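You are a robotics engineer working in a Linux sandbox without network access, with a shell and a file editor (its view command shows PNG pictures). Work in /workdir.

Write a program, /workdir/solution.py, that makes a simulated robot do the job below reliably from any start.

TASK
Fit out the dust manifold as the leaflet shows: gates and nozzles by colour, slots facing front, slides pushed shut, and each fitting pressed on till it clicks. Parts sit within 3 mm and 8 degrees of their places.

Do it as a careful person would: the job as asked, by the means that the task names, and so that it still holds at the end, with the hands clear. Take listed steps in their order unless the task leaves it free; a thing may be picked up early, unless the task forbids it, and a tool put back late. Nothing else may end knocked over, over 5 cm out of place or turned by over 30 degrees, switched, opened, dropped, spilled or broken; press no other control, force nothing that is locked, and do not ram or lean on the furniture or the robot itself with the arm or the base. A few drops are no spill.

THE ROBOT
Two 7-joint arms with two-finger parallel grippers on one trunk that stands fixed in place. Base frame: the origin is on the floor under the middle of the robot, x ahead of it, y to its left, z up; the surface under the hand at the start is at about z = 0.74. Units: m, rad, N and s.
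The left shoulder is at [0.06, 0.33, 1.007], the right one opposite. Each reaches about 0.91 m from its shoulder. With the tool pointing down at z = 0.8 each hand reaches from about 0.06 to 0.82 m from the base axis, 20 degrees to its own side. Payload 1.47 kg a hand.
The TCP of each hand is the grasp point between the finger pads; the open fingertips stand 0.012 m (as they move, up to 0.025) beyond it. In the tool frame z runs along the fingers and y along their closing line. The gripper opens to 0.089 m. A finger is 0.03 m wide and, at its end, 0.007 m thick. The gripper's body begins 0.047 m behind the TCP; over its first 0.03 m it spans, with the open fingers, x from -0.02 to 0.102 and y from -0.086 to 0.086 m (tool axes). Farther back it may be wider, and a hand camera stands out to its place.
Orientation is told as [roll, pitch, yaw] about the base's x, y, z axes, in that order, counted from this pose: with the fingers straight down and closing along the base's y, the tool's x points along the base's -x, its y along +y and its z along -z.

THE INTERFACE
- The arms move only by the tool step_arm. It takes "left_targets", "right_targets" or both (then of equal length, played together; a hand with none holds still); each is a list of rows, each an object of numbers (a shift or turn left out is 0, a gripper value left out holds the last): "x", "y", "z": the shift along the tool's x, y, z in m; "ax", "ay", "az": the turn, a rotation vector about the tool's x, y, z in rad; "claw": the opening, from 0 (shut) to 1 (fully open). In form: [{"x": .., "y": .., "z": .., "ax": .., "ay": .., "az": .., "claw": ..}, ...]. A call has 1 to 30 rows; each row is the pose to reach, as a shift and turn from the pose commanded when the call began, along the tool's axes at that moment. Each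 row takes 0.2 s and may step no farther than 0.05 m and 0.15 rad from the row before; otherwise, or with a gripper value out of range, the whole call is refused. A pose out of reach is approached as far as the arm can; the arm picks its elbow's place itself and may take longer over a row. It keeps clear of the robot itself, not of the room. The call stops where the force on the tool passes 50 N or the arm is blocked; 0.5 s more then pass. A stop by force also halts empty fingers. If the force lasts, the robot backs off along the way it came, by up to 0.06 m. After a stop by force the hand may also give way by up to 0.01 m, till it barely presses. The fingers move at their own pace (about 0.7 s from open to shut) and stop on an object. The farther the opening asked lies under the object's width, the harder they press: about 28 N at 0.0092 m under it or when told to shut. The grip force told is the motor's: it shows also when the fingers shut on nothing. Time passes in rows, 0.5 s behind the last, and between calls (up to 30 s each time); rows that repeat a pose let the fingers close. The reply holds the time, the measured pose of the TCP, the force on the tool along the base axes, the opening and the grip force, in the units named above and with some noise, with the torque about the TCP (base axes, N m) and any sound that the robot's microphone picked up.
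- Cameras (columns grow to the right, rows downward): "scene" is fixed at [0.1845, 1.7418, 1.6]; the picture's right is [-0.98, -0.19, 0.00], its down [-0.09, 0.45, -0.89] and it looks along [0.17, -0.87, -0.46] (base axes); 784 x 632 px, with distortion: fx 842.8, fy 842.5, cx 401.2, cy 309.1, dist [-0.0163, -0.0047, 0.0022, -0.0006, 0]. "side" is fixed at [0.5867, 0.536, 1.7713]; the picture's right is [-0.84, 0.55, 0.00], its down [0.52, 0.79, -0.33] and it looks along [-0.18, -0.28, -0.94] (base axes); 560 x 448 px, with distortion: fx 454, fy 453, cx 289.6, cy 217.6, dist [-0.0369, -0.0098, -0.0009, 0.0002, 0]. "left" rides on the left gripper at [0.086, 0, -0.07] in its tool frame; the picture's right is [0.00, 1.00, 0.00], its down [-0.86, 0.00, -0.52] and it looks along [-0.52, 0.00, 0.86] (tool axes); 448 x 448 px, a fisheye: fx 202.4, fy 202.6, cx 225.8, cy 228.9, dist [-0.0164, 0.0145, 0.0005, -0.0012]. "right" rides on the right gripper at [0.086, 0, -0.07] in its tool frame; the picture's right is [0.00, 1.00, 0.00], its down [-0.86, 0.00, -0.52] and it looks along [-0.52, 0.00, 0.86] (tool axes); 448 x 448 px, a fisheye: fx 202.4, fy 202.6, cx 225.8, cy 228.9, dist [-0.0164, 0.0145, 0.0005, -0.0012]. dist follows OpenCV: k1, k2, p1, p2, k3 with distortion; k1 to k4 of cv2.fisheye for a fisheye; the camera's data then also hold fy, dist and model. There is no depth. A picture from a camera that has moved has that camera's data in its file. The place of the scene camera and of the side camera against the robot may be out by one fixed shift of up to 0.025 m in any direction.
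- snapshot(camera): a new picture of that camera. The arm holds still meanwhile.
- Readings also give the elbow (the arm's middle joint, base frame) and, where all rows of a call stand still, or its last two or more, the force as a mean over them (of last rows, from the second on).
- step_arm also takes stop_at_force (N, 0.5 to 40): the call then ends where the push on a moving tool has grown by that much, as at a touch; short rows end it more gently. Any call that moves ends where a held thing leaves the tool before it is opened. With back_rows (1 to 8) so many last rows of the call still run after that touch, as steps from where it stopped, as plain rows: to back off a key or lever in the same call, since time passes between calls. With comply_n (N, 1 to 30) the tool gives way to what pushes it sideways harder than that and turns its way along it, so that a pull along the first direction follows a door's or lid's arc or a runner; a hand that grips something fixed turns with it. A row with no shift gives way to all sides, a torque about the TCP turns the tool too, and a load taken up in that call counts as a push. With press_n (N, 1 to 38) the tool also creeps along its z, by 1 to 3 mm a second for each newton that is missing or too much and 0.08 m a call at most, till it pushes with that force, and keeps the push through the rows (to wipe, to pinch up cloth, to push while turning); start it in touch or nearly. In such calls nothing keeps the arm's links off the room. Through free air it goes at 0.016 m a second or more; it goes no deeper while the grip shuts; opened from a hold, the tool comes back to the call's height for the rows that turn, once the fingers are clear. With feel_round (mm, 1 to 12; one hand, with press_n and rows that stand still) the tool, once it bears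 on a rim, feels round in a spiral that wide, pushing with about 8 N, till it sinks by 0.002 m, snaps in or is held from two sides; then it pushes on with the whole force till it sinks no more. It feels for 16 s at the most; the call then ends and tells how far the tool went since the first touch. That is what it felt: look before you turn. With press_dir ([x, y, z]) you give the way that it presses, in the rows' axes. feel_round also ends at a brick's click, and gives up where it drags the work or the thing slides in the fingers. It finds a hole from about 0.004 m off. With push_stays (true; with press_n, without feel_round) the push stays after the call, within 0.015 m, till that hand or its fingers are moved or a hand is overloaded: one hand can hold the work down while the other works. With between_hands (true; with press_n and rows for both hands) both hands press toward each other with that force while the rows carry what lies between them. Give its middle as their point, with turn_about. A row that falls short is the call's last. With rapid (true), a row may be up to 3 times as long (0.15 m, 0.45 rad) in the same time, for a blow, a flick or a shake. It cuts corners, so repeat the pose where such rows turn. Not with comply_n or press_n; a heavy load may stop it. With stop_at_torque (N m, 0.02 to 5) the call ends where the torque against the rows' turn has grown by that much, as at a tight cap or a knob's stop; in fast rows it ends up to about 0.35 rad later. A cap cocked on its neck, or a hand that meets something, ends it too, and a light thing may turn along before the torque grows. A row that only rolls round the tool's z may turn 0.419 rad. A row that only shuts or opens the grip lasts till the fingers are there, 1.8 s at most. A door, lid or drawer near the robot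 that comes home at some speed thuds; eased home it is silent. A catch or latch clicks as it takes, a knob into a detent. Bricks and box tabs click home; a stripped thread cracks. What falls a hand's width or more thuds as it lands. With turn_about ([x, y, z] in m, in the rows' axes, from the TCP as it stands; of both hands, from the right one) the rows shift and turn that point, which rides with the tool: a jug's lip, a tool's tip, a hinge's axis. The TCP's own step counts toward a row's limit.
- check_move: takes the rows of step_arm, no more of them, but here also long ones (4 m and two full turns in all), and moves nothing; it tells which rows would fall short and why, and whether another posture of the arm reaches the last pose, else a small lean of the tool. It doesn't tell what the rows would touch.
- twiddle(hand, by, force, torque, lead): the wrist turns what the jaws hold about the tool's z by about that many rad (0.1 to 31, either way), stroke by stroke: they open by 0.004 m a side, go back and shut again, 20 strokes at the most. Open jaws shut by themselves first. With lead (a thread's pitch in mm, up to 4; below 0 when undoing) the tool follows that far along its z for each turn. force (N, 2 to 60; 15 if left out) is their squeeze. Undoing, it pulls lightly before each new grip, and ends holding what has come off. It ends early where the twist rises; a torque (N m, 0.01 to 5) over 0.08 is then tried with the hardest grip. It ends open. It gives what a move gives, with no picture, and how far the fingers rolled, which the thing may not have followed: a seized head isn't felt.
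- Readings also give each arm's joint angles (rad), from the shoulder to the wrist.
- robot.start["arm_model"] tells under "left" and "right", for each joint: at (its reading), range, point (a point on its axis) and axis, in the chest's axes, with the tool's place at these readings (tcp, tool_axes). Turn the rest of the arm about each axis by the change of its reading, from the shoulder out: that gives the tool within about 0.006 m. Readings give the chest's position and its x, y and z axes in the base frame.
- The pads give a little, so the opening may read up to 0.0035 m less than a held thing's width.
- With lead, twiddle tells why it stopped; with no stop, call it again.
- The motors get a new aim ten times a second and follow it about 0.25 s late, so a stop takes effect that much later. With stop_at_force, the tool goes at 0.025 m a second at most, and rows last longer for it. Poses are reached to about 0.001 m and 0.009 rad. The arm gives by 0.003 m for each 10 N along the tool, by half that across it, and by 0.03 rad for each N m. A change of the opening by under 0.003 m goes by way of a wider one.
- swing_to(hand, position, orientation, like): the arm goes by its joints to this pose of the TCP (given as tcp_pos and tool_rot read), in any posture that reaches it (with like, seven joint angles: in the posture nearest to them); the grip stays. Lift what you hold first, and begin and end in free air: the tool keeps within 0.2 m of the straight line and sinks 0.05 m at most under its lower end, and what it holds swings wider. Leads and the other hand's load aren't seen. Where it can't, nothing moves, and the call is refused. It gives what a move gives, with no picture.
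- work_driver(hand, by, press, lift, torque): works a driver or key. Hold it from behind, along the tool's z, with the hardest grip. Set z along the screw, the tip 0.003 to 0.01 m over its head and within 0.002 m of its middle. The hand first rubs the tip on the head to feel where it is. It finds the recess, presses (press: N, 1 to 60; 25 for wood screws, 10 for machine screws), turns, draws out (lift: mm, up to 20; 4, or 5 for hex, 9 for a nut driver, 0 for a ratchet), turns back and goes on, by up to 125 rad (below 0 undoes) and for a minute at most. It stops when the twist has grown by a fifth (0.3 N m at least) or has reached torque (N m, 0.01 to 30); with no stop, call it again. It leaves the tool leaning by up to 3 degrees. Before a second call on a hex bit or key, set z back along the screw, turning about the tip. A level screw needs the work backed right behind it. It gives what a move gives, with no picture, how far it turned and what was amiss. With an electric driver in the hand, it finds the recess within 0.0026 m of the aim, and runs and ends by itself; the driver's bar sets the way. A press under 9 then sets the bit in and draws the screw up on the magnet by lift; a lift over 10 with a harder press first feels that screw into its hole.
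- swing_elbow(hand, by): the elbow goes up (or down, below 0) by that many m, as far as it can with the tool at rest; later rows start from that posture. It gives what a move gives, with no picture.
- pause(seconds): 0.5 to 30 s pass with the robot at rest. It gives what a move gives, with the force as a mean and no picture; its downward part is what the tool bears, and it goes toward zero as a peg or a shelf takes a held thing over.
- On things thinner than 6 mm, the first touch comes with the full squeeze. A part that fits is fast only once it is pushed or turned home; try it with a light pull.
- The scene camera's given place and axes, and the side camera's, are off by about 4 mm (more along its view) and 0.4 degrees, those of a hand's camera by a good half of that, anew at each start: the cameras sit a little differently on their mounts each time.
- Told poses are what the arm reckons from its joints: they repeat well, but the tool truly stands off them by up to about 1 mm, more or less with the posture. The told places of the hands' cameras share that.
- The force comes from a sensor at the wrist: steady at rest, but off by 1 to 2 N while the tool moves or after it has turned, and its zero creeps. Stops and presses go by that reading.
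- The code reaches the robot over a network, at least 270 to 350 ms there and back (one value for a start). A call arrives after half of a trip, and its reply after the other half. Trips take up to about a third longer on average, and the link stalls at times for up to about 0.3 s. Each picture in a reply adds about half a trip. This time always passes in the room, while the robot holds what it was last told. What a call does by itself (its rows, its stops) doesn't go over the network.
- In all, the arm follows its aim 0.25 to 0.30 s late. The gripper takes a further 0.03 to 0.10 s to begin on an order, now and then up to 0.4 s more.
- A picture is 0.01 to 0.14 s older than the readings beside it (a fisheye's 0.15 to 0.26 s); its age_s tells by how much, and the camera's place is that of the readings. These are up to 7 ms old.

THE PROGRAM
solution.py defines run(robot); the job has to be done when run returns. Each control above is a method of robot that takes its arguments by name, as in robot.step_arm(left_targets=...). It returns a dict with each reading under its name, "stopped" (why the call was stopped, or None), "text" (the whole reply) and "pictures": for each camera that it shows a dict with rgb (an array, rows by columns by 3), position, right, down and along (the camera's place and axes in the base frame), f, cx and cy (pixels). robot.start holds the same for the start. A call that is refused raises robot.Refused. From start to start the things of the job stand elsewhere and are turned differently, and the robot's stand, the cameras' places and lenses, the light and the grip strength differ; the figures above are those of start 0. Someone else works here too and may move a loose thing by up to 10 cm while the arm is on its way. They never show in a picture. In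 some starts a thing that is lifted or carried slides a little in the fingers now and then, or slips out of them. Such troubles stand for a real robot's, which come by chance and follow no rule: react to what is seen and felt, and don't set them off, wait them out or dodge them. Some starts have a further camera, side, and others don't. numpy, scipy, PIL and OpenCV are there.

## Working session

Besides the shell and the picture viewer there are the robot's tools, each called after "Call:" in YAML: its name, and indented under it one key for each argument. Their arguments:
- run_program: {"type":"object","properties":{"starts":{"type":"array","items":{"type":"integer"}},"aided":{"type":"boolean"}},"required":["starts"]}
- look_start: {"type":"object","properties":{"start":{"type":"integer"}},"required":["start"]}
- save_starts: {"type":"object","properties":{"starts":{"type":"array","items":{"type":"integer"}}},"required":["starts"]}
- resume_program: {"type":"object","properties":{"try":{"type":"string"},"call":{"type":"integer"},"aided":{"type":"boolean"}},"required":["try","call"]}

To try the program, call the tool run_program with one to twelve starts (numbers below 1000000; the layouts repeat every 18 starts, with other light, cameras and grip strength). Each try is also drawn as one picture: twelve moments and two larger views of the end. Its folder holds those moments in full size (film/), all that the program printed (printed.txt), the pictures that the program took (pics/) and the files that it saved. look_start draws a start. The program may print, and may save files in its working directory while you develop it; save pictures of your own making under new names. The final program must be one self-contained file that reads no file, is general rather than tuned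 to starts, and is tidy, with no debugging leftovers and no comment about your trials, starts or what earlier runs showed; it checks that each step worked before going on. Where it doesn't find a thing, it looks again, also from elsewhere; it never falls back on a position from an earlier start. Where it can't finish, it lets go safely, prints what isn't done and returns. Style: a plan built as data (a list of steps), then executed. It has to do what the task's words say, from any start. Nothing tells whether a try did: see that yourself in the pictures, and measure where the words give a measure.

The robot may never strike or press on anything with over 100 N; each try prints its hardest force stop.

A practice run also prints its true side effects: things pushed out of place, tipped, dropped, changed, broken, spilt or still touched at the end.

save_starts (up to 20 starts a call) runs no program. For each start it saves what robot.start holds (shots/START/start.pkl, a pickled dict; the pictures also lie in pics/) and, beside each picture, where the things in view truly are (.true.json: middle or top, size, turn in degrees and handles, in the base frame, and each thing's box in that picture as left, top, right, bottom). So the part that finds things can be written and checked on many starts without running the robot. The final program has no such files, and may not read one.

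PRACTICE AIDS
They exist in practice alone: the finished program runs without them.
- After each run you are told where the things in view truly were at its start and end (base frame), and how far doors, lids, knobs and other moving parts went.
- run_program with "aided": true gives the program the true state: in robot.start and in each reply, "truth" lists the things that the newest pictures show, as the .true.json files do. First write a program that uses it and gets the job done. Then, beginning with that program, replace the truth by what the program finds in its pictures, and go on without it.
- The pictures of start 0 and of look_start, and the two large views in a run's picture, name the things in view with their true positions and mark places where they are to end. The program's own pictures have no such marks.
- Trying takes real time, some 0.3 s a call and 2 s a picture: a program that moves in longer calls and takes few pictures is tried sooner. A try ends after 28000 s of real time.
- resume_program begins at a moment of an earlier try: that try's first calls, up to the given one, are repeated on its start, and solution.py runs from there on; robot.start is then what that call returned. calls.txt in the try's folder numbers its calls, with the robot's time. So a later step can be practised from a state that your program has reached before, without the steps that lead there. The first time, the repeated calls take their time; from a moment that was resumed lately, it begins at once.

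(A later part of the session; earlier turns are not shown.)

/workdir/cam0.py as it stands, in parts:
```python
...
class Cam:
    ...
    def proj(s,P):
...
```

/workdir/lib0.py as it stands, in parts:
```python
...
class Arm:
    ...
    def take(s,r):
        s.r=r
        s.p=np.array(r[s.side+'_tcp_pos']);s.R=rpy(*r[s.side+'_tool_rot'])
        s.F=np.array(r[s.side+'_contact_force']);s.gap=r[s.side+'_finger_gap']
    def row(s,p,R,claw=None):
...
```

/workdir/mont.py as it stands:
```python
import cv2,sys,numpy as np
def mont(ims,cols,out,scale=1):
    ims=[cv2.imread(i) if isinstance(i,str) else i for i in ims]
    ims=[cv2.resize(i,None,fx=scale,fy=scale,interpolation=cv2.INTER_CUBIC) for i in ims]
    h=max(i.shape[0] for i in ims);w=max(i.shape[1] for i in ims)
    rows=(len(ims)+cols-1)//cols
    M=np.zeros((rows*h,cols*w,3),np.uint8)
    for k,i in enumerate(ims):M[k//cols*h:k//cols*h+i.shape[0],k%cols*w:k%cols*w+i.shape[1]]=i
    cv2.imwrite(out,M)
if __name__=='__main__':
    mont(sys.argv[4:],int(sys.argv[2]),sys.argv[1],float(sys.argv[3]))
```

```bash
cd /workdir; head -30 runs/003_start1/printed.txt; python3 -c "
import pickle;from mont import *
S=pickle.load(open('runs/003_start1/shots.pkl','rb'))
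I=[cv2.putText(r['pictures'][c]['rgb'][:350,:,::-1].copy(),str(k),(5,25),0,.8,(255,255,255),2) for k,(t,c,r) in enumerate(S)]
mont(I,9,'v/a.png',.49)
"
```

```text
man 0 [ 0.6 -0.4  0.3] [-0.002  0.002  0.004] [0.658, 0.223, -0.297, 1.974, 0.082, 0.956, -2.815] [0.1, 0.2, 0.4] 1.1 1.3
man 0 [-0.4  0.6 -0.8] [ 0.003 -0.005 -0.005] [0.801, 0.098, -0.447, 2.416, -0.789, 0.199, -2.039] [0.6, -0.4, 0.6] 1.0 1.5
man 0 [-0.8 -0.8  0.5] [ 0.     0.002 -0.004] [0.572, 0.023, -0.527, 2.583, -0.614, 0.019, -2.484] [0.4, -0.7, 0.3] 1.2 1.0
man 45 [ 0.3 -0.1 -0.2] [-0.007  0.001  0.005] [0.644, 0.099, -0.436, 2.283, -0.29, 0.648, -1.918] [-0.3, -0.2, 0.3] 1.3 1.3
man 90 [0.4 0.3 0.5] [0.003 0.    0.003] [0.716, 0.251, -0.576, 2.145, -0.171, 0.833, -1.299] [-0.8, -0.3, 0.6] 1.6 1.3
man 90 [-0.7 -0.1 -0.3] [ 0.003  0.002 -0.002] [0.688, 0.218, -0.436, 2.091, 0.117, 0.859, -1.389] [-0.5, 0.4, 0.2] 1.0 1.2
man 135 [ 0.8  0.4 -0.5] [ 0.001  0.001 -0.   ] [0.771, 0.213, -0.586, 2.115, 0.155, 0.855, -0.693] [-0.9, -0.5, 0.4] 1.2 1.6
man 180 [-0.4 -0.2  0.5] [ 0.    -0.002  0.   ] [0.935, 0.298, -0.59, 2.012, 0.211, 0.887, 0.232] [-0.8, 0.0, 0.8] 1.2 1.4
man 270 [-0.5  0.2 -0.4] [-0.004 -0.002  0.002] [1.04, 0.258, -0.909, 2.135, 0.274, 0.862, 1.539] [-0.8, -0.1, 0.4] 1.8 1.7
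gate 270 [2.1 0.2 0.5] [ 0.001 -0.002 -0.   ] [0.527, -0.508, -1.126, 2.702, -0.665, 0.791, 1.529] [-0.7, -0.5, 0.2] 1.9 1.1
gate 210 [-0.4  0.1  0.6] [-0.002 -0.001 -0.   ] [0.581, -0.745, -1.239, 2.705, -0.897, 0.962, 0.595] [-0.9, -0.2, -0.1] 1.8 1.9
gate 150 [-0.1  0.8  0. ] [ 0.003  0.001 -0.004] [0.675, -0.939, -1.339, 2.644, -1.059, 1.127, -0.391] [-0.9, -0.1, 0.4] 1.5 1.4
gate 90 [-0.4 -0.5  0.2] [ 0.    -0.002  0.   ] [0.798, -1.086, -1.393, 2.567, -1.155, 1.258, -1.37] [-0.7, -0.5, 0.6] 1.4 1.6
gate 30 [ 0.5 -0.2 -0.1] [0.001 0.003 0.001] [0.915, -1.22, -1.401, 2.524, -1.23, 1.384, -2.323] [0.5, -0.7, 0.0] 1.4 1.2
gate -10 [0.1 1.4 0.8] [-0.008  0.066  0.081] [0.515, -1.529, -1.585, 2.793, -1.588, 1.068, -3.061] [0.1, -0.2, 0.1] 1.6 1.7
gate 0 [-0.1 -0.1  0.3] [-0.003 -0.     0.007] [1.136, -1.251, -1.449, 2.388, -1.26, 1.419, -2.758] [0.4, -0.2, 0.1] 0.9 1.1
cap 0 [ 0.2 -0.2  0. ] [-0.005  0.    -0.002] [1.443, -1.229, -1.538, 2.143, -1.26, 1.414, -2.717] [-0.1, -0.2, -0.3] 0.9 1.1
cap 45 [-0.1  0.5  0.6] [ 0.008 -0.004 -0.001] [1.422, -1.14, -1.571, 2.155, -1.215, 1.339, -1.962] [-0.1, -0.3, 0.2] 1.2 1.6
cap 90 [-0.4 -0.3  0.3] [-0.004  0.    -0.002] [1.395, -1.047, -1.604, 2.178, -1.138, 1.257, -1.22] [-0.3, 0.4, 0.1] 1.2 1.1
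cap 180 [-0.3  0.6 -0.5] [ 0.004  0.002 -0.001] [1.377, -0.798, -1.674, 2.248, -0.963, 1.056, 0.278] [-0.9, -0.4, 0.2] 1.7 1.6
cap 270 [ 0.5 -0.8 -0.1] [-0.003  0.003  0.002] [1.524, -0.492, -1.857, 2.262, -0.646, 0.846, 1.67] [-0.3, -0.2, 0.6] 1.8 1.1
slide 300 [ 0.3  0.1 -0.4] [ 0.001 -0.002  0.007] [1.127, -0.201, -0.862, 2.813, -0.337, 0.482, 2.676] [-0.7, 0.1, -0.2] 1.7 1.1
slide 210 [ 0.8 -0.5  0.1] [-0.003 -0.001 -0.007] [1.29, -0.428, -1.112, 2.873, -0.723, 0.59, 1.363] [-1.1, 0.0, 0.2] 1.9 1.7
slide 120 [-0.3  0.5 -0.2] [-0.004  0.003  0.002] [1.391, -0.723, -1.36, 2.834, -1.058, 0.829, -0.07] [-0.7, 0.0, 0.2] 1.9 1.3
slide 70 [ 0.3 -0.8 -0.2] [ 0.004  0.001 -0.007] [1.504, -0.848, -1.449, 2.765, -1.157, 0.953, -0.887] [-0.5, -0.5, 0.1] 1.3 1.6
slide 30 [0.4 0.8 0.5] [-0.002 -0.004  0.005] [1.581, -0.948, -1.487, 2.719, -1.216, 1.038, -1.524] [-0.1, -0.1, 0.1] 1.1 1.1
noz 0 [ 0.6 -0.1 -0.3] [-0.002  0.002  0.002] [1.23, 0.061, -0.787, 2.431, 0.068, 0.672, -2.751] [-0.4, -0.1, 0.3] 2.6 1.2
noz 0 [ 0.1  0.2 -0.1] [-0.002 -0.007 -0.004] [0.913, -0.264, -0.415, 2.852, -1.442, 0.349, -1.304] [0.3, -0.4, 0.3] 1.0 1.0
noz 90 [-0.7 -1.8 -1.6] [ 0.027 -0.016 -0.112] [2.204, -1.854, -1.293, 2.51, -1.536, 1.936, -3.065] [-0.3, 0.0, -0.1] 2.3 1.7
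noz 170 [19.3 14.4 -1.3] [ 0.035  0.005 -1.508] [2.204, -1.852, -1.292, 2.51, -1.536, 1.936, -3.063] [-0.1, -0.1, 0.1] 0.7 1.0
```

View /workdir/v/a.png

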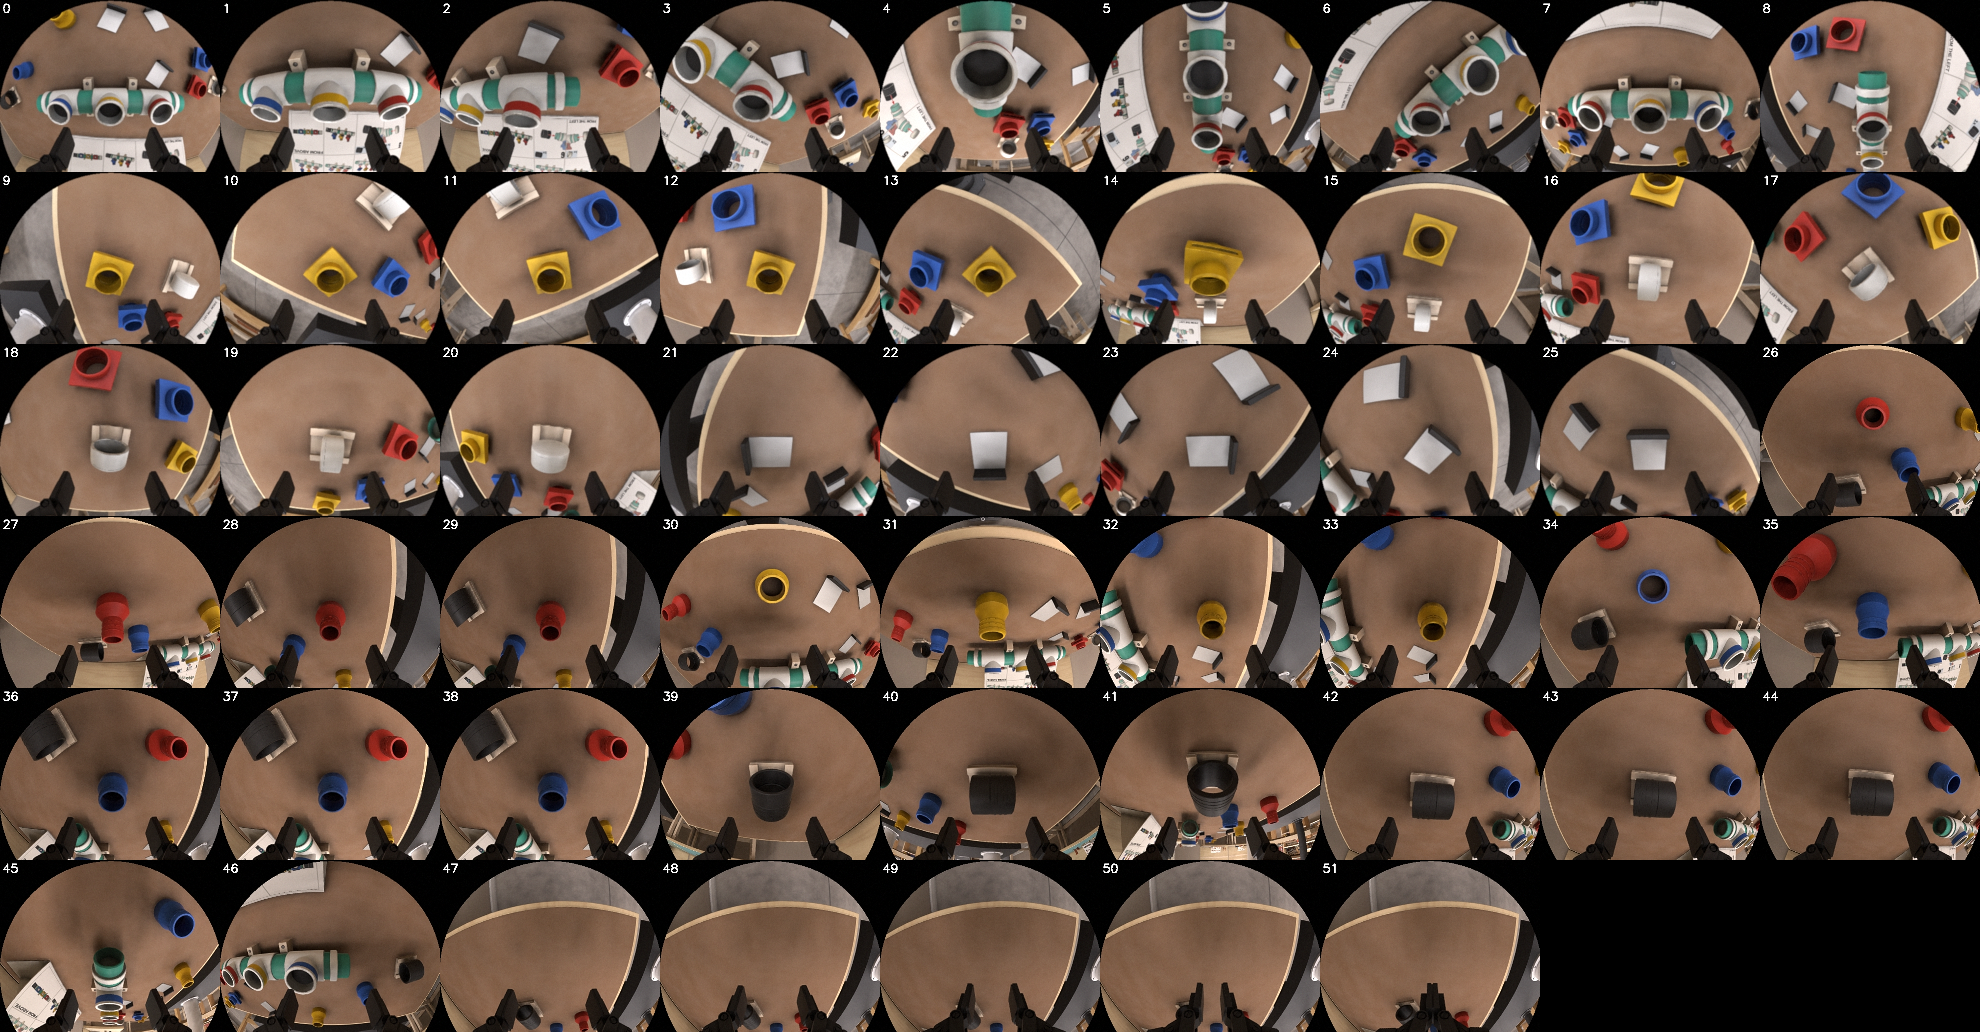

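```bash
cd /workdir; cat > ld.py <<'E'
from cam0 import *
from mont import mont
np.set_printoptions(precision=4,suppress=True,linewidth=160)
def load(run):
    S=pickle.load(open(f'runs/{run}/shots.pkl','rb'))
    return S,[Cam(r['pictures'][c]) for t,c,r in S]
def crop(c,P,h=70,s=4,g=1):
    u,v=c.proj(P);im=cv2.getRectSubPix(c.rgb,(2*h,2*h),(round(u)+.5,round(v)+.5))
    im=(255*(im/255.)**g).astype(np.uint8)
    return cv2.resize(im,(480,480),interpolation=cv2.INTER_CUBIC)[::-1,::-1,::-1].copy()
E
python3 -c "
from ld import *
S,C=load('003_start1')
mont([crop(C[14],[.337,.516,.77],75,g=.8),crop(C[2],[.536,.26,.8],95),crop(C[18],[.478,.503,.773],55),crop(C[21],[.341,.246,.751],65,g=.6),
crop(C[27],[.363,-.153,.769],60),crop(C[31],[.346,.04,.767],60),crop(C[35],[.449,-.093,.765],60,g=.7),crop(C[22],[.341,.246,.751],65,g=.6),
crop(C[39],[.524,-.206,.773],65,g=.5),crop(C[40],[.524,-.206,.773],65,g=.5),crop(C[41],[.524,-.206,.773],65,g=.5),crop(C[49],S[49][2]['read']['right_tcp_pos'],85,g=.5)],4,'v/a.png')
"
```

```text
(no output)
```

View /workdir/v/a.png

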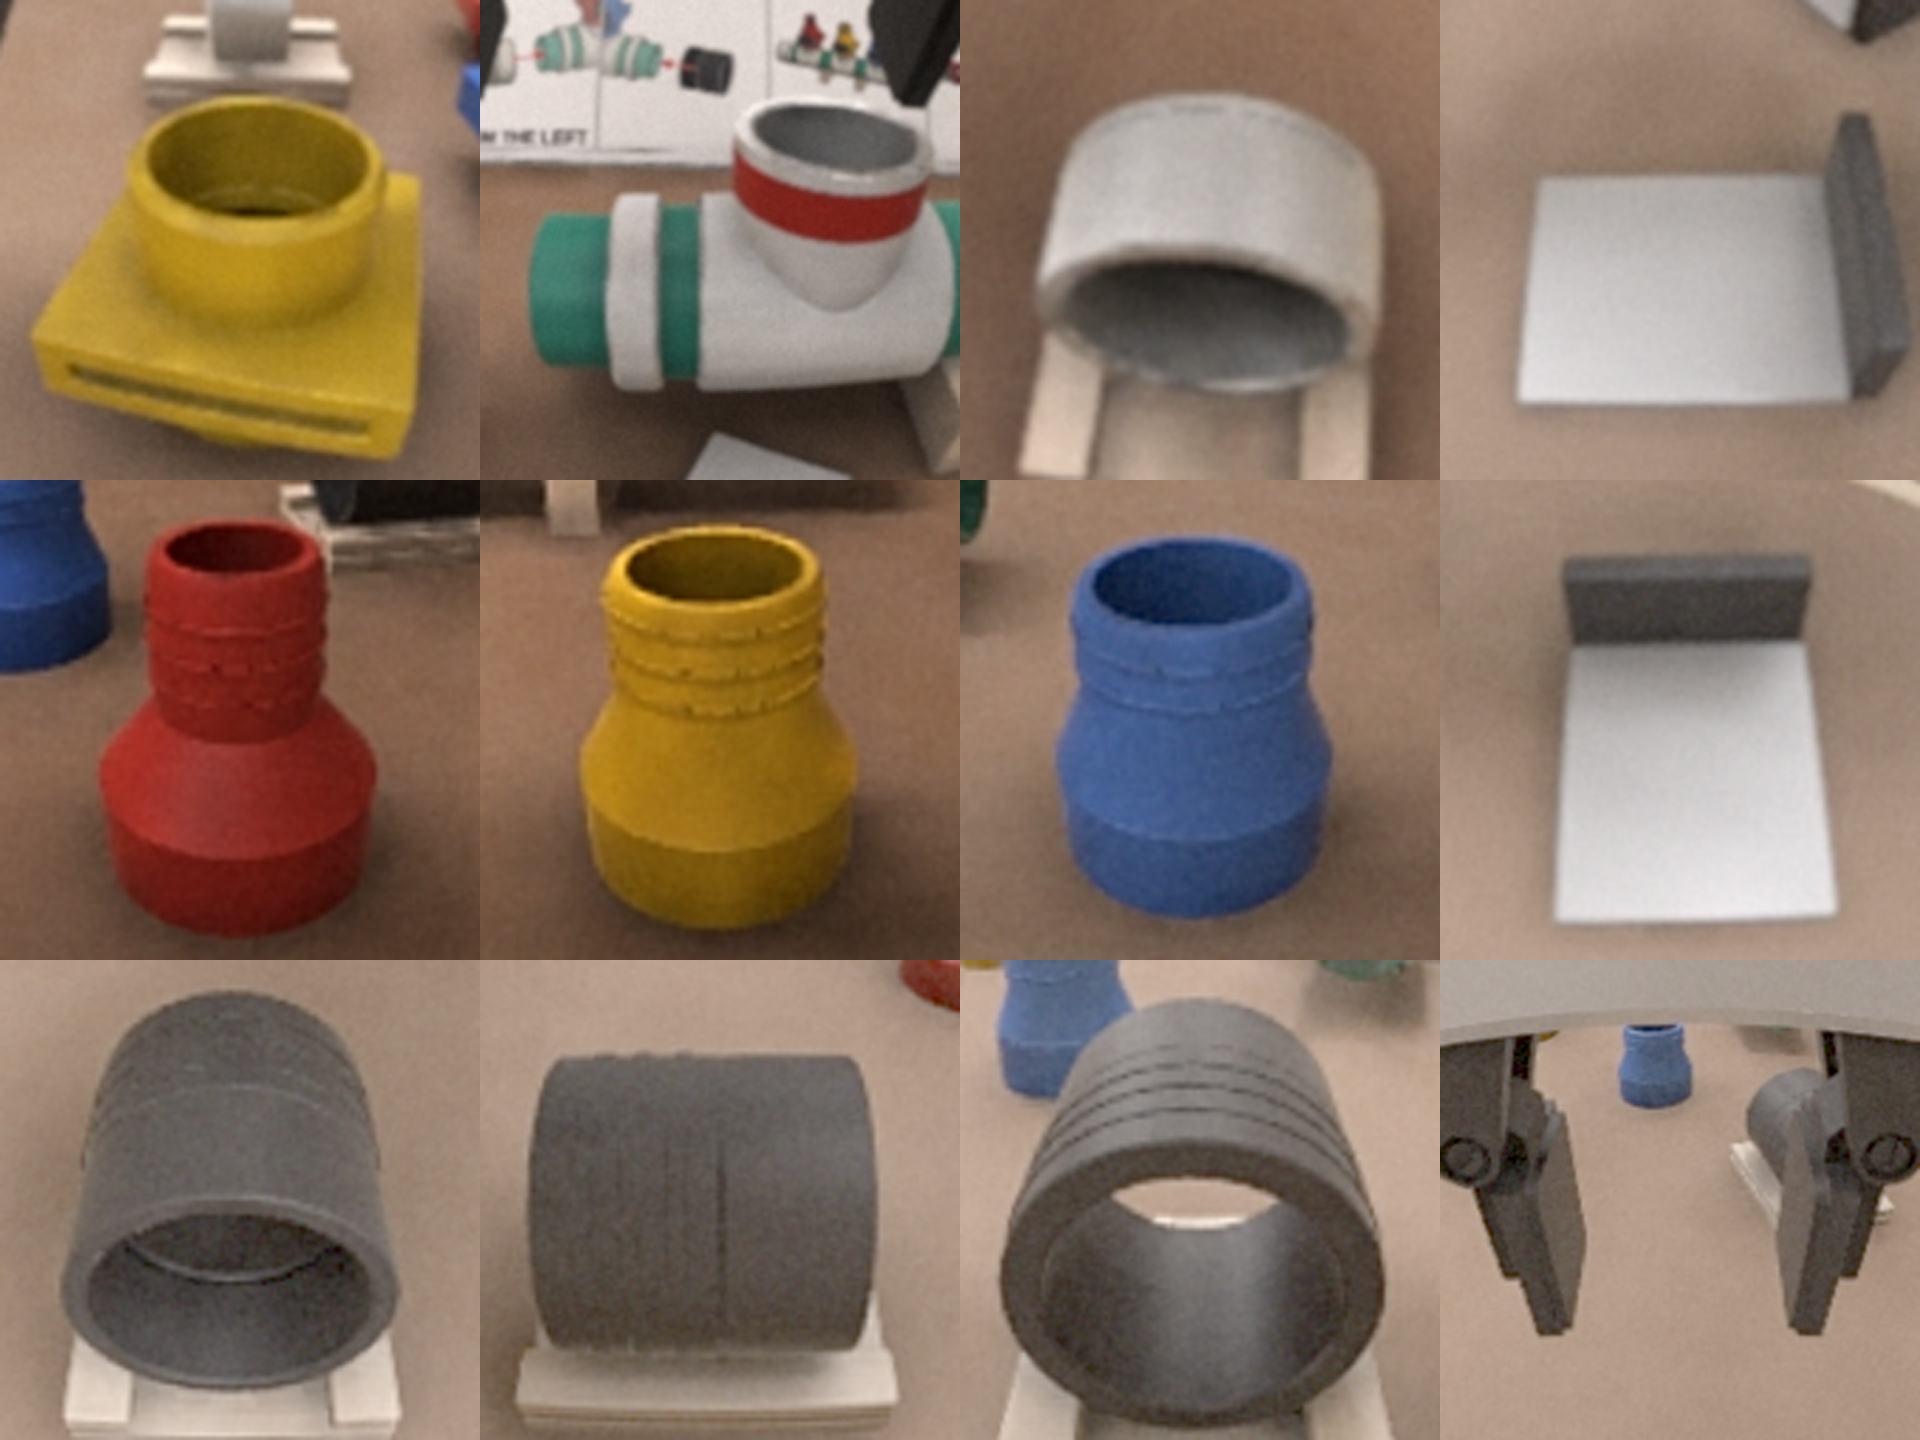

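```bash
cd /workdir; cat > dims.py <<'E'
from ld import *
from scipy.ndimage import gaussian_filter1d
MM=1e-3
R0=np.diag([-1.,1.,-1.])
def rpy(r=0,p=0,y=0): return Rot.from_euler('xyz',[r,p,y]).as_matrix()@R0
def pose(p=(0,0,0),r=(0,0,0)):
    T=np.eye(4);T[:3,:3]=Rot.from_rotvec(r).as_matrix();T[:3,3]=p;return T
def ap(T,P):return P@T[:3,:3].T+T[:3,3]
inv=np.linalg.inv
class Lathe:
    def __init__(s,outer,inner=(),T=np.eye(4),n=72):
        s.o=np.array(outer,float)*MM;s.i=np.array(inner,float).reshape(-1,2)*MM;s.T=T;s.Ti=inv(T);s.n=n
    def inside(s,P,m):
        q=ap(s.Ti,P);r=np.hypot(q[...,0],q[...,1]);z=q[...,2]
        k=np.ones(r.shape,bool)
        for d in(-m,m):
            k&=r<np.interp(z+d,*s.o.T,left=0,right=0)-m
            if len(s.i):k&=r>np.interp(z+d,*s.i.T,left=-1,right=-1)+m
        return k
    def edges(s,c):
        c=ap(s.Ti,c);a=np.arange(s.n)*2*np.pi/s.n;P=[];D=[]
        for z,r in [*s.o,*s.i]:
            P.append(np.c_[r*np.cos(a),r*np.sin(a),z+0*a]);D.append(np.c_[-np.sin(a),np.cos(a),0*a])
        t=(np.arange(8)+.5)/8
        for (z0,r0),(z1,r1) in zip(s.o,s.o[1:]):
            if z1-z0<2.6e-3:continue
            k=(r1-r0)/(z1-z0);co=(r0+k*(c[2]-z0))/np.hypot(*c[:2])
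            for sg in(-1,1):
                b=np.arctan2(c[1],c[0])+sg*np.arccos(np.clip(co,-1,1));r=r0+t*(r1-r0)-(abs(co)>1)*.001
                P.append(np.c_[r*np.cos(b),r*np.sin(b),z0+t*(z1-z0)]);D.append(np.tile([k*np.cos(b),k*np.sin(b),1],(8,1)))
        return ap(s.T,np.vstack(P)),np.vstack(D)@s.T[:3,:3].T
class Box:
    def __init__(s,lo,hi,solid=True):s.lo=np.array(lo)*MM;s.hi=np.array(hi)*MM;s.solid=solid
    def inside(s,P,m):return ((P>s.lo+m)&(P<s.hi-m)).all(-1)&s.solid
    def edges(s,c):
        P=[];D=[];t=(np.arange(14)+1)/15
        for a in range(3):
            b,d=(a+1)%3,(a+2)%3
            if s.hi[a]-s.lo[a]<.0049:continue
            for u in(s.lo[b],s.hi[b]):
                for v in(s.lo[d],s.hi[d]):
                    p=np.zeros((14,3));p[:,a]=s.lo[a]+t*(s.hi[a]-s.lo[a]);p[:,b]=u;p[:,d]=v;P.append(p);D.append(np.tile(np.eye(3)[a],(14,1)))
        return np.vstack(P),np.vstack(D)
def edges(sh,T,c):
    E=[p.edges(ap(inv(T),c)) for p in sh]
    return ap(T,np.vstack([e[0] for e in E])),np.vstack([e[1] for e in E])@T[:3,:3].T
def hidden(sh,T,c,P,m=.00025):
    d=c-P;d/=np.linalg.norm(d,axis=1,keepdims=True)
    Q=ap(inv(T),P[:,None]+d[:,None]*np.r_[np.arange(0,.01,.0005),np.arange(.01,.1,.0015)][:,None])
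    return np.any([p.inside(Q,m).any(1) for p in sh],0)
def fingers(gap):
    g=gap*500;tip=12+np.sqrt(55**2-(g-9)**2)-42
    return [Box([-17,g-1,tip-45],[17,g+9,tip+2]),Box([-17,-g-9,tip-45],[17,-g+1,tip+2]),Box([-17,g,tip-45],[17,g+18,tip-12]),Box([-17,-g-18,tip-45],[17,-g,tip-12]),Box([-20,g,-90],[20,g+45,tip-35]),Box([-20,-g-45,-90],[20,-g,tip-35]),Box([-38,-55,-150],[38,55,-60])]
import copy
def adj(c,x):
    c=copy.copy(c);c.c=c.c+c.R@(np.array(x[:3])*MM);c.R=c.R@Rot.from_rotvec(np.radians(x[3:6])).as_matrix();return c
def fit(S,C,items,par,radii=(8,6,4,3,2,2,2),out='v/a.png',show=None,h=70):
    # items: (view index, build(par)->(shape,T)); par: name->(value,sigma)
    par=dict(par)
    for k in range(6):par.setdefault(f'c{k}',(0,1.5 if k<3 else .2))
    for v in set(i for i,_ in items):
        for k in range(3):par[f'_{v}_{k}']=(0,.3)
    N=list(par);x0=np.array([par[n][0] for n in N],float);sg=np.array([par[n][1] for n in N],float);x=x0.copy()
    def cam(v,p):
        c=adj(C[v],[p[f'c{k}'] for k in range(6)]);c.c=c.c+MM*np.array([p[f'_{v}_{k}'] for k in range(3)]);return c
    for rad in radii:
        H=np.diag(1/sg**2);g=(x0-x)/sg**2;ims=[];allr=[]
        for v,build in items:
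            p=dict(zip(N,x));c=cam(v,p);sh,T=build(p);P,D=edges(sh,T,c.c)
            rd=S[v][2]['read'];side=S[v][1];Tt=pose(rd[side+'_tcp_pos']);Tt[:3,:3]=rpy(*rd[side+'_tool_rot'])
            k=~hidden(sh,T,c.c,P)
            if not getattr(build,'isf',0):
                F=fingers(rd[side+'_finger_gap']);d=P-c.c;L=np.linalg.norm(d,axis=1,keepdims=True);k&=~hidden(F,Tt,c.c,c.c+d/L*np.minimum(L,.16),0)
            u=c.proj(P);k&=np.linalg.norm(u-c.o,axis=1)<212
            t=c.proj(P+D*1e-4)-u;t/=np.linalg.norm(t,axis=1,keepdims=True)+1e-12;n=t[:,::-1]*[1,-1]
            u,t,n=u[k],t[k],n[k]
            s=np.arange(-rad-2,rad+2.01,.5)
            m=(u[:,None,None]+n[:,None,None]*s[None,:,None,None]+t[:,None,None]*np.array([-1.2,0,1.2])[None,None,:,None]).astype(np.float32).reshape(len(u),-1,2)
            pr=cv2.remap(c.rgb.astype(np.float32),m[...,0],m[...,1],cv2.INTER_CUBIC).reshape(len(u),len(s),3,3).mean(2)
            G=2*np.linalg.norm(gaussian_filter1d(pr,1.2,axis=1,order=1,mode='nearest'),axis=2)
            pk=np.zeros_like(G,bool);pk[:,1:-1]=(G[:,1:-1]>G[:,:-2])&(G[:,1:-1]>=G[:,2:]);pk&=abs(s)<=rad
            j=(np.minimum(G,25)*pk*np.exp(-(s/rad)**2)).argmax(1).clip(1,len(s)-2);i=np.arange(len(u))
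            a,b,d=G[i,j-1],G[i,j],G[i,j+1];r=s[j]+.25*(a-d)/np.minimum(a-2*b+d,-1e-6)
            ok=pk[i,j]&(b>5);r=np.where(ok,r,0)
            dd=u[None]-u[:,None];dn=abs((dd*n[:,None]).sum(2));dt=abs((dd*t[:,None]).sum(2))
            amb=((dn>.7)&(dn<2.2)&(dt<2)&(abs(n@n.T)>.8)).any(1)
            w=ok*np.minimum(b/20,1)**2/(1+(r/(rad/4))**2)*np.where(amb,.1,1)/.6**2
            J=np.zeros((len(u),len(N)))
            for q,nm in enumerate(N):
                if nm[0]=='_' and not nm.startswith(f'_{v}_'):continue
                p2=dict(p);p2[nm]+=1e-3;c2=cam(v,p2)
                P2=P if nm[0]=='_' else edges(*build(p2),c2.c)[0]
                J[:,q]=((c2.proj(P2[k])-u)*n).sum(1)/1e-3
            H+=J.T@(J*w[:,None]);g+=J.T@(w*r);allr+=list(r[ok&(b>15)&~amb])
            if rad==radii[-1] and (show is None or v in show):
                o=np.round(u.mean(0)).astype(int)-h;sc=480/(2*h)
                im=cv2.resize(cv2.getRectSubPix(c.rgb,(2*h,2*h),(o[0]+h-.5,o[1]+h-.5)),(480,480),interpolation=cv2.INTER_CUBIC)[...,::-1].copy()
                for uu,ww in zip(u,w):cv2.circle(im,tuple(np.round(((uu-o+.5)*sc-.5)).astype(int).tolist()),1,(0,255,0) if ww>.7 else (255,0,255),-1)
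                ims.append(im[::-1,::-1])
        x=x+np.linalg.solve(H,g)
    sd=np.sqrt(np.diag(inv(H)))
    print(' '.join(f'{n}={v:.2f}({e:.2f})' for n,v,e in zip(N,x,sd) if n[0]!='_'),'| med',np.median(np.abs(allr)).round(2),'jit',np.std([v for n,v in zip(N,x) if n[0]=='_']).round(2))
    if out:mont(ims,4,out)
    return dict(zip(N,x))
def at(p,k=''):return pose(np.array([p['x'+k],p['y'+k],p['z']])*MM,(0,0,np.radians(p.get('a'+k,0))))
def gate(p):
    return [Box([-p['w'],-p['d0'],p['z0']],[p['w'],p['d1'],p['z1']]),Box([-p['sw'],-p['d0'],p['s0']],[p['sw'],-p['d0'],p['s1']],False),
      Lathe([(0,p['ro']-1),(1.5,p['ro']),(p['z1'],p['ro']),(p['h']-p['ch'],p['ro']),(p['h'],p['ro']-p['cr'])],[(0,p['ri']),(p['h'],p['ri'])])],at(p)
def man(p):
    ax=pose((0,0,p['h']*MM),(-np.pi/2,0,0));r,R,s,t=p['r'],p['R'],p['s'],p['t']
    half=[(t,R),(t,r),(s-t,r),(s-t,R),(s+t,R),(s+t,r),(p['k0'],r),(p['k0'],p['Rk']),(p['k1'],p['Rk']),(p['k1'],p['re']),(p['e']-p['ec'],p['re']),(p['e'],p['re']-p['er'])]
    sh=[Lathe([(-z,q) for z,q in half[::-1]]+half,[(-p['e'],p['ri']),(p['e'],p['ri'])],ax)]
    for k in(-1,0,1):sh.append(Lathe([(p['h'],p['po']),(p['b0'],p['po']),(p['b1'],p['po']),(p['top'],p['po'])],[(p['h'],p['pi']),(p['fl'],p['pi']),(p['top'],p['pi'])],pose((0,k*s*MM,0))))
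    return sh,at(p)
def cap(p):
    return [Lathe([(-p['cl'],p['cR']),(p['cl']-2,p['cR']),(p['cl'],p['cR']-p['cc'])],[(-p['cl'],p['ci']),(10,p['ci'])],pose((0,0,p['cz']*MM),(-np.pi/2,0,0)))],at(p,'c')
def slide(p):
    return [Box([-p['tw'],-p['sl'],0],[p['tw'],-p['sl']+p['tt'],p['th']]),Box([-p['bw'],-p['sl']+p['tt'],p['bz']-1],[p['bw'],p['sl'],p['bz']])],at(p,'s')
E
cat > d1.py <<'E'
from dims import *
S,C=load('003_start1')
G=dict(x=(337,3),y=(516,3),z=(740,.3),a=(-108,3),w=(28,1),d0=(29,2),d1=(29,2),z0=(18,3),z1=(32,3),sw=(23,2),s0=(23,3),s1=(27,3),ro=(20.5,2),ri=(17.5,2),h=(50,.05),ch=(1.5,.3),cr=(1,.5))
p=fit(S,C,[(v,gate) for v in range(9,16)],G,show=[9,12,14,15],out='v/a.png')
cp={f'c{k}':(p[f'c{k}'],.3 if k<3 else .1) for k in range(6)}
Mp=dict(x=(536,3),y=(139,3),z=(740,.01),a=(0,2),h=(42,5),r=(24,2),R=(27,2),s=(94,2),t=(32,3),k0=(137,4),k1=(148,4),Rk=(27,2),re=(23.5,2),e=(168,4),ec=(1.5,.3),er=(1,.5),ri=(20,2),po=(25,2),pi=(21,2),b0=(74,4),b1=(85,4),top=(89,4),fl=(70,5),**cp)
p=fit(S,C,[(v,man) for v in range(0,9)],Mp,radii=(8,8,6,6,4,3,2,2),show=[2,4,6,8],out='v/b.png',h=110)
P=dict(z=(740,.01),xc=(478,3),yc=(503,3),ac=(-7,5),cl=(14,1),cR=(27,1),cc=(2,1),ci=(24,1),cz=(33,1),xs=(341,3),ys=(246,3),**{'as':(-59,3)},tw=(22,1),sl=(29.5,1),tt=(7,2),th=(22,1),bw=(22,1),bz=(2,1),**cp)
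p=fit(S,C,[(v,cap) for v in range(16,21)]+[(v,slide) for v in range(21,26)],P,show=[16,18,21,22],out='v/c.png')
mont(['v/a.png','v/b.png','v/c.png'],1,'v/a.png')
E
time python3 d1.py
```

```text
x=336.70(0.14) y=515.59(0.12) z=740.24(0.28) a=-108.26(0.18) w=27.67(0.11) d0=28.89(0.12) d1=28.87(0.15) z0=22.98(0.22) z1=29.83(0.13) sw=22.99(2.00) s0=26.34(0.15) s1=29.82(0.13) ro=18.35(0.10) ri=17.22(0.12) h=50.01(0.05) ch=0.51(0.09) cr=0.70(0.09) c0=0.87(0.29) c1=0.26(0.30) c2=4.60(0.53) c3=-0.32(0.10) c4=0.22(0.13) c5=0.14(0.15) | med 0.29 jit 0.32
x=539.38(0.12) y=139.28(0.15) z=740.00(0.01) a=-0.05(0.04) h=39.57(0.36) r=25.57(0.07) R=27.91(0.06) s=95.38(0.15) t=33.02(0.06) k0=138.78(0.22) k1=150.25(0.24) Rk=27.85(0.07) re=22.16(0.07) e=171.24(0.28) ec=0.52(0.11) er=0.38(0.09) ri=19.57(0.36) po=24.60(0.04) pi=22.25(0.05) b0=74.10(0.32) b1=85.61(0.32) top=87.37(0.31) fl=66.04(0.34) c0=1.36(0.12) c1=1.01(0.21) c2=4.13(0.22) c3=0.25(0.03) c4=-0.03(0.03) c5=0.18(0.03) | med 0.43 jit 0.45
z=740.00(0.01) xc=478.33(0.15) yc=502.36(0.15) ac=-6.45(0.15) cl=13.47(0.06) cR=26.81(0.10) cc=2.23(0.13) ci=22.39(0.11) cz=32.84(0.39) xs=340.13(0.14) ys=245.27(0.14) as=-59.12(0.11) tw=21.42(0.07) sl=29.15(0.09) tt=5.36(0.07) th=21.07(0.19) bw=21.91(0.07) bz=2.75(0.20) c0=1.02(0.17) c1=1.06(0.18) c2=4.55(0.30) c3=-0.31(0.07) c4=0.23(0.07) c5=0.13(0.09) | med 0.2 jit 0.16
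real	0m30.966s
user	0m44.074s
sys	0m0.830s
```

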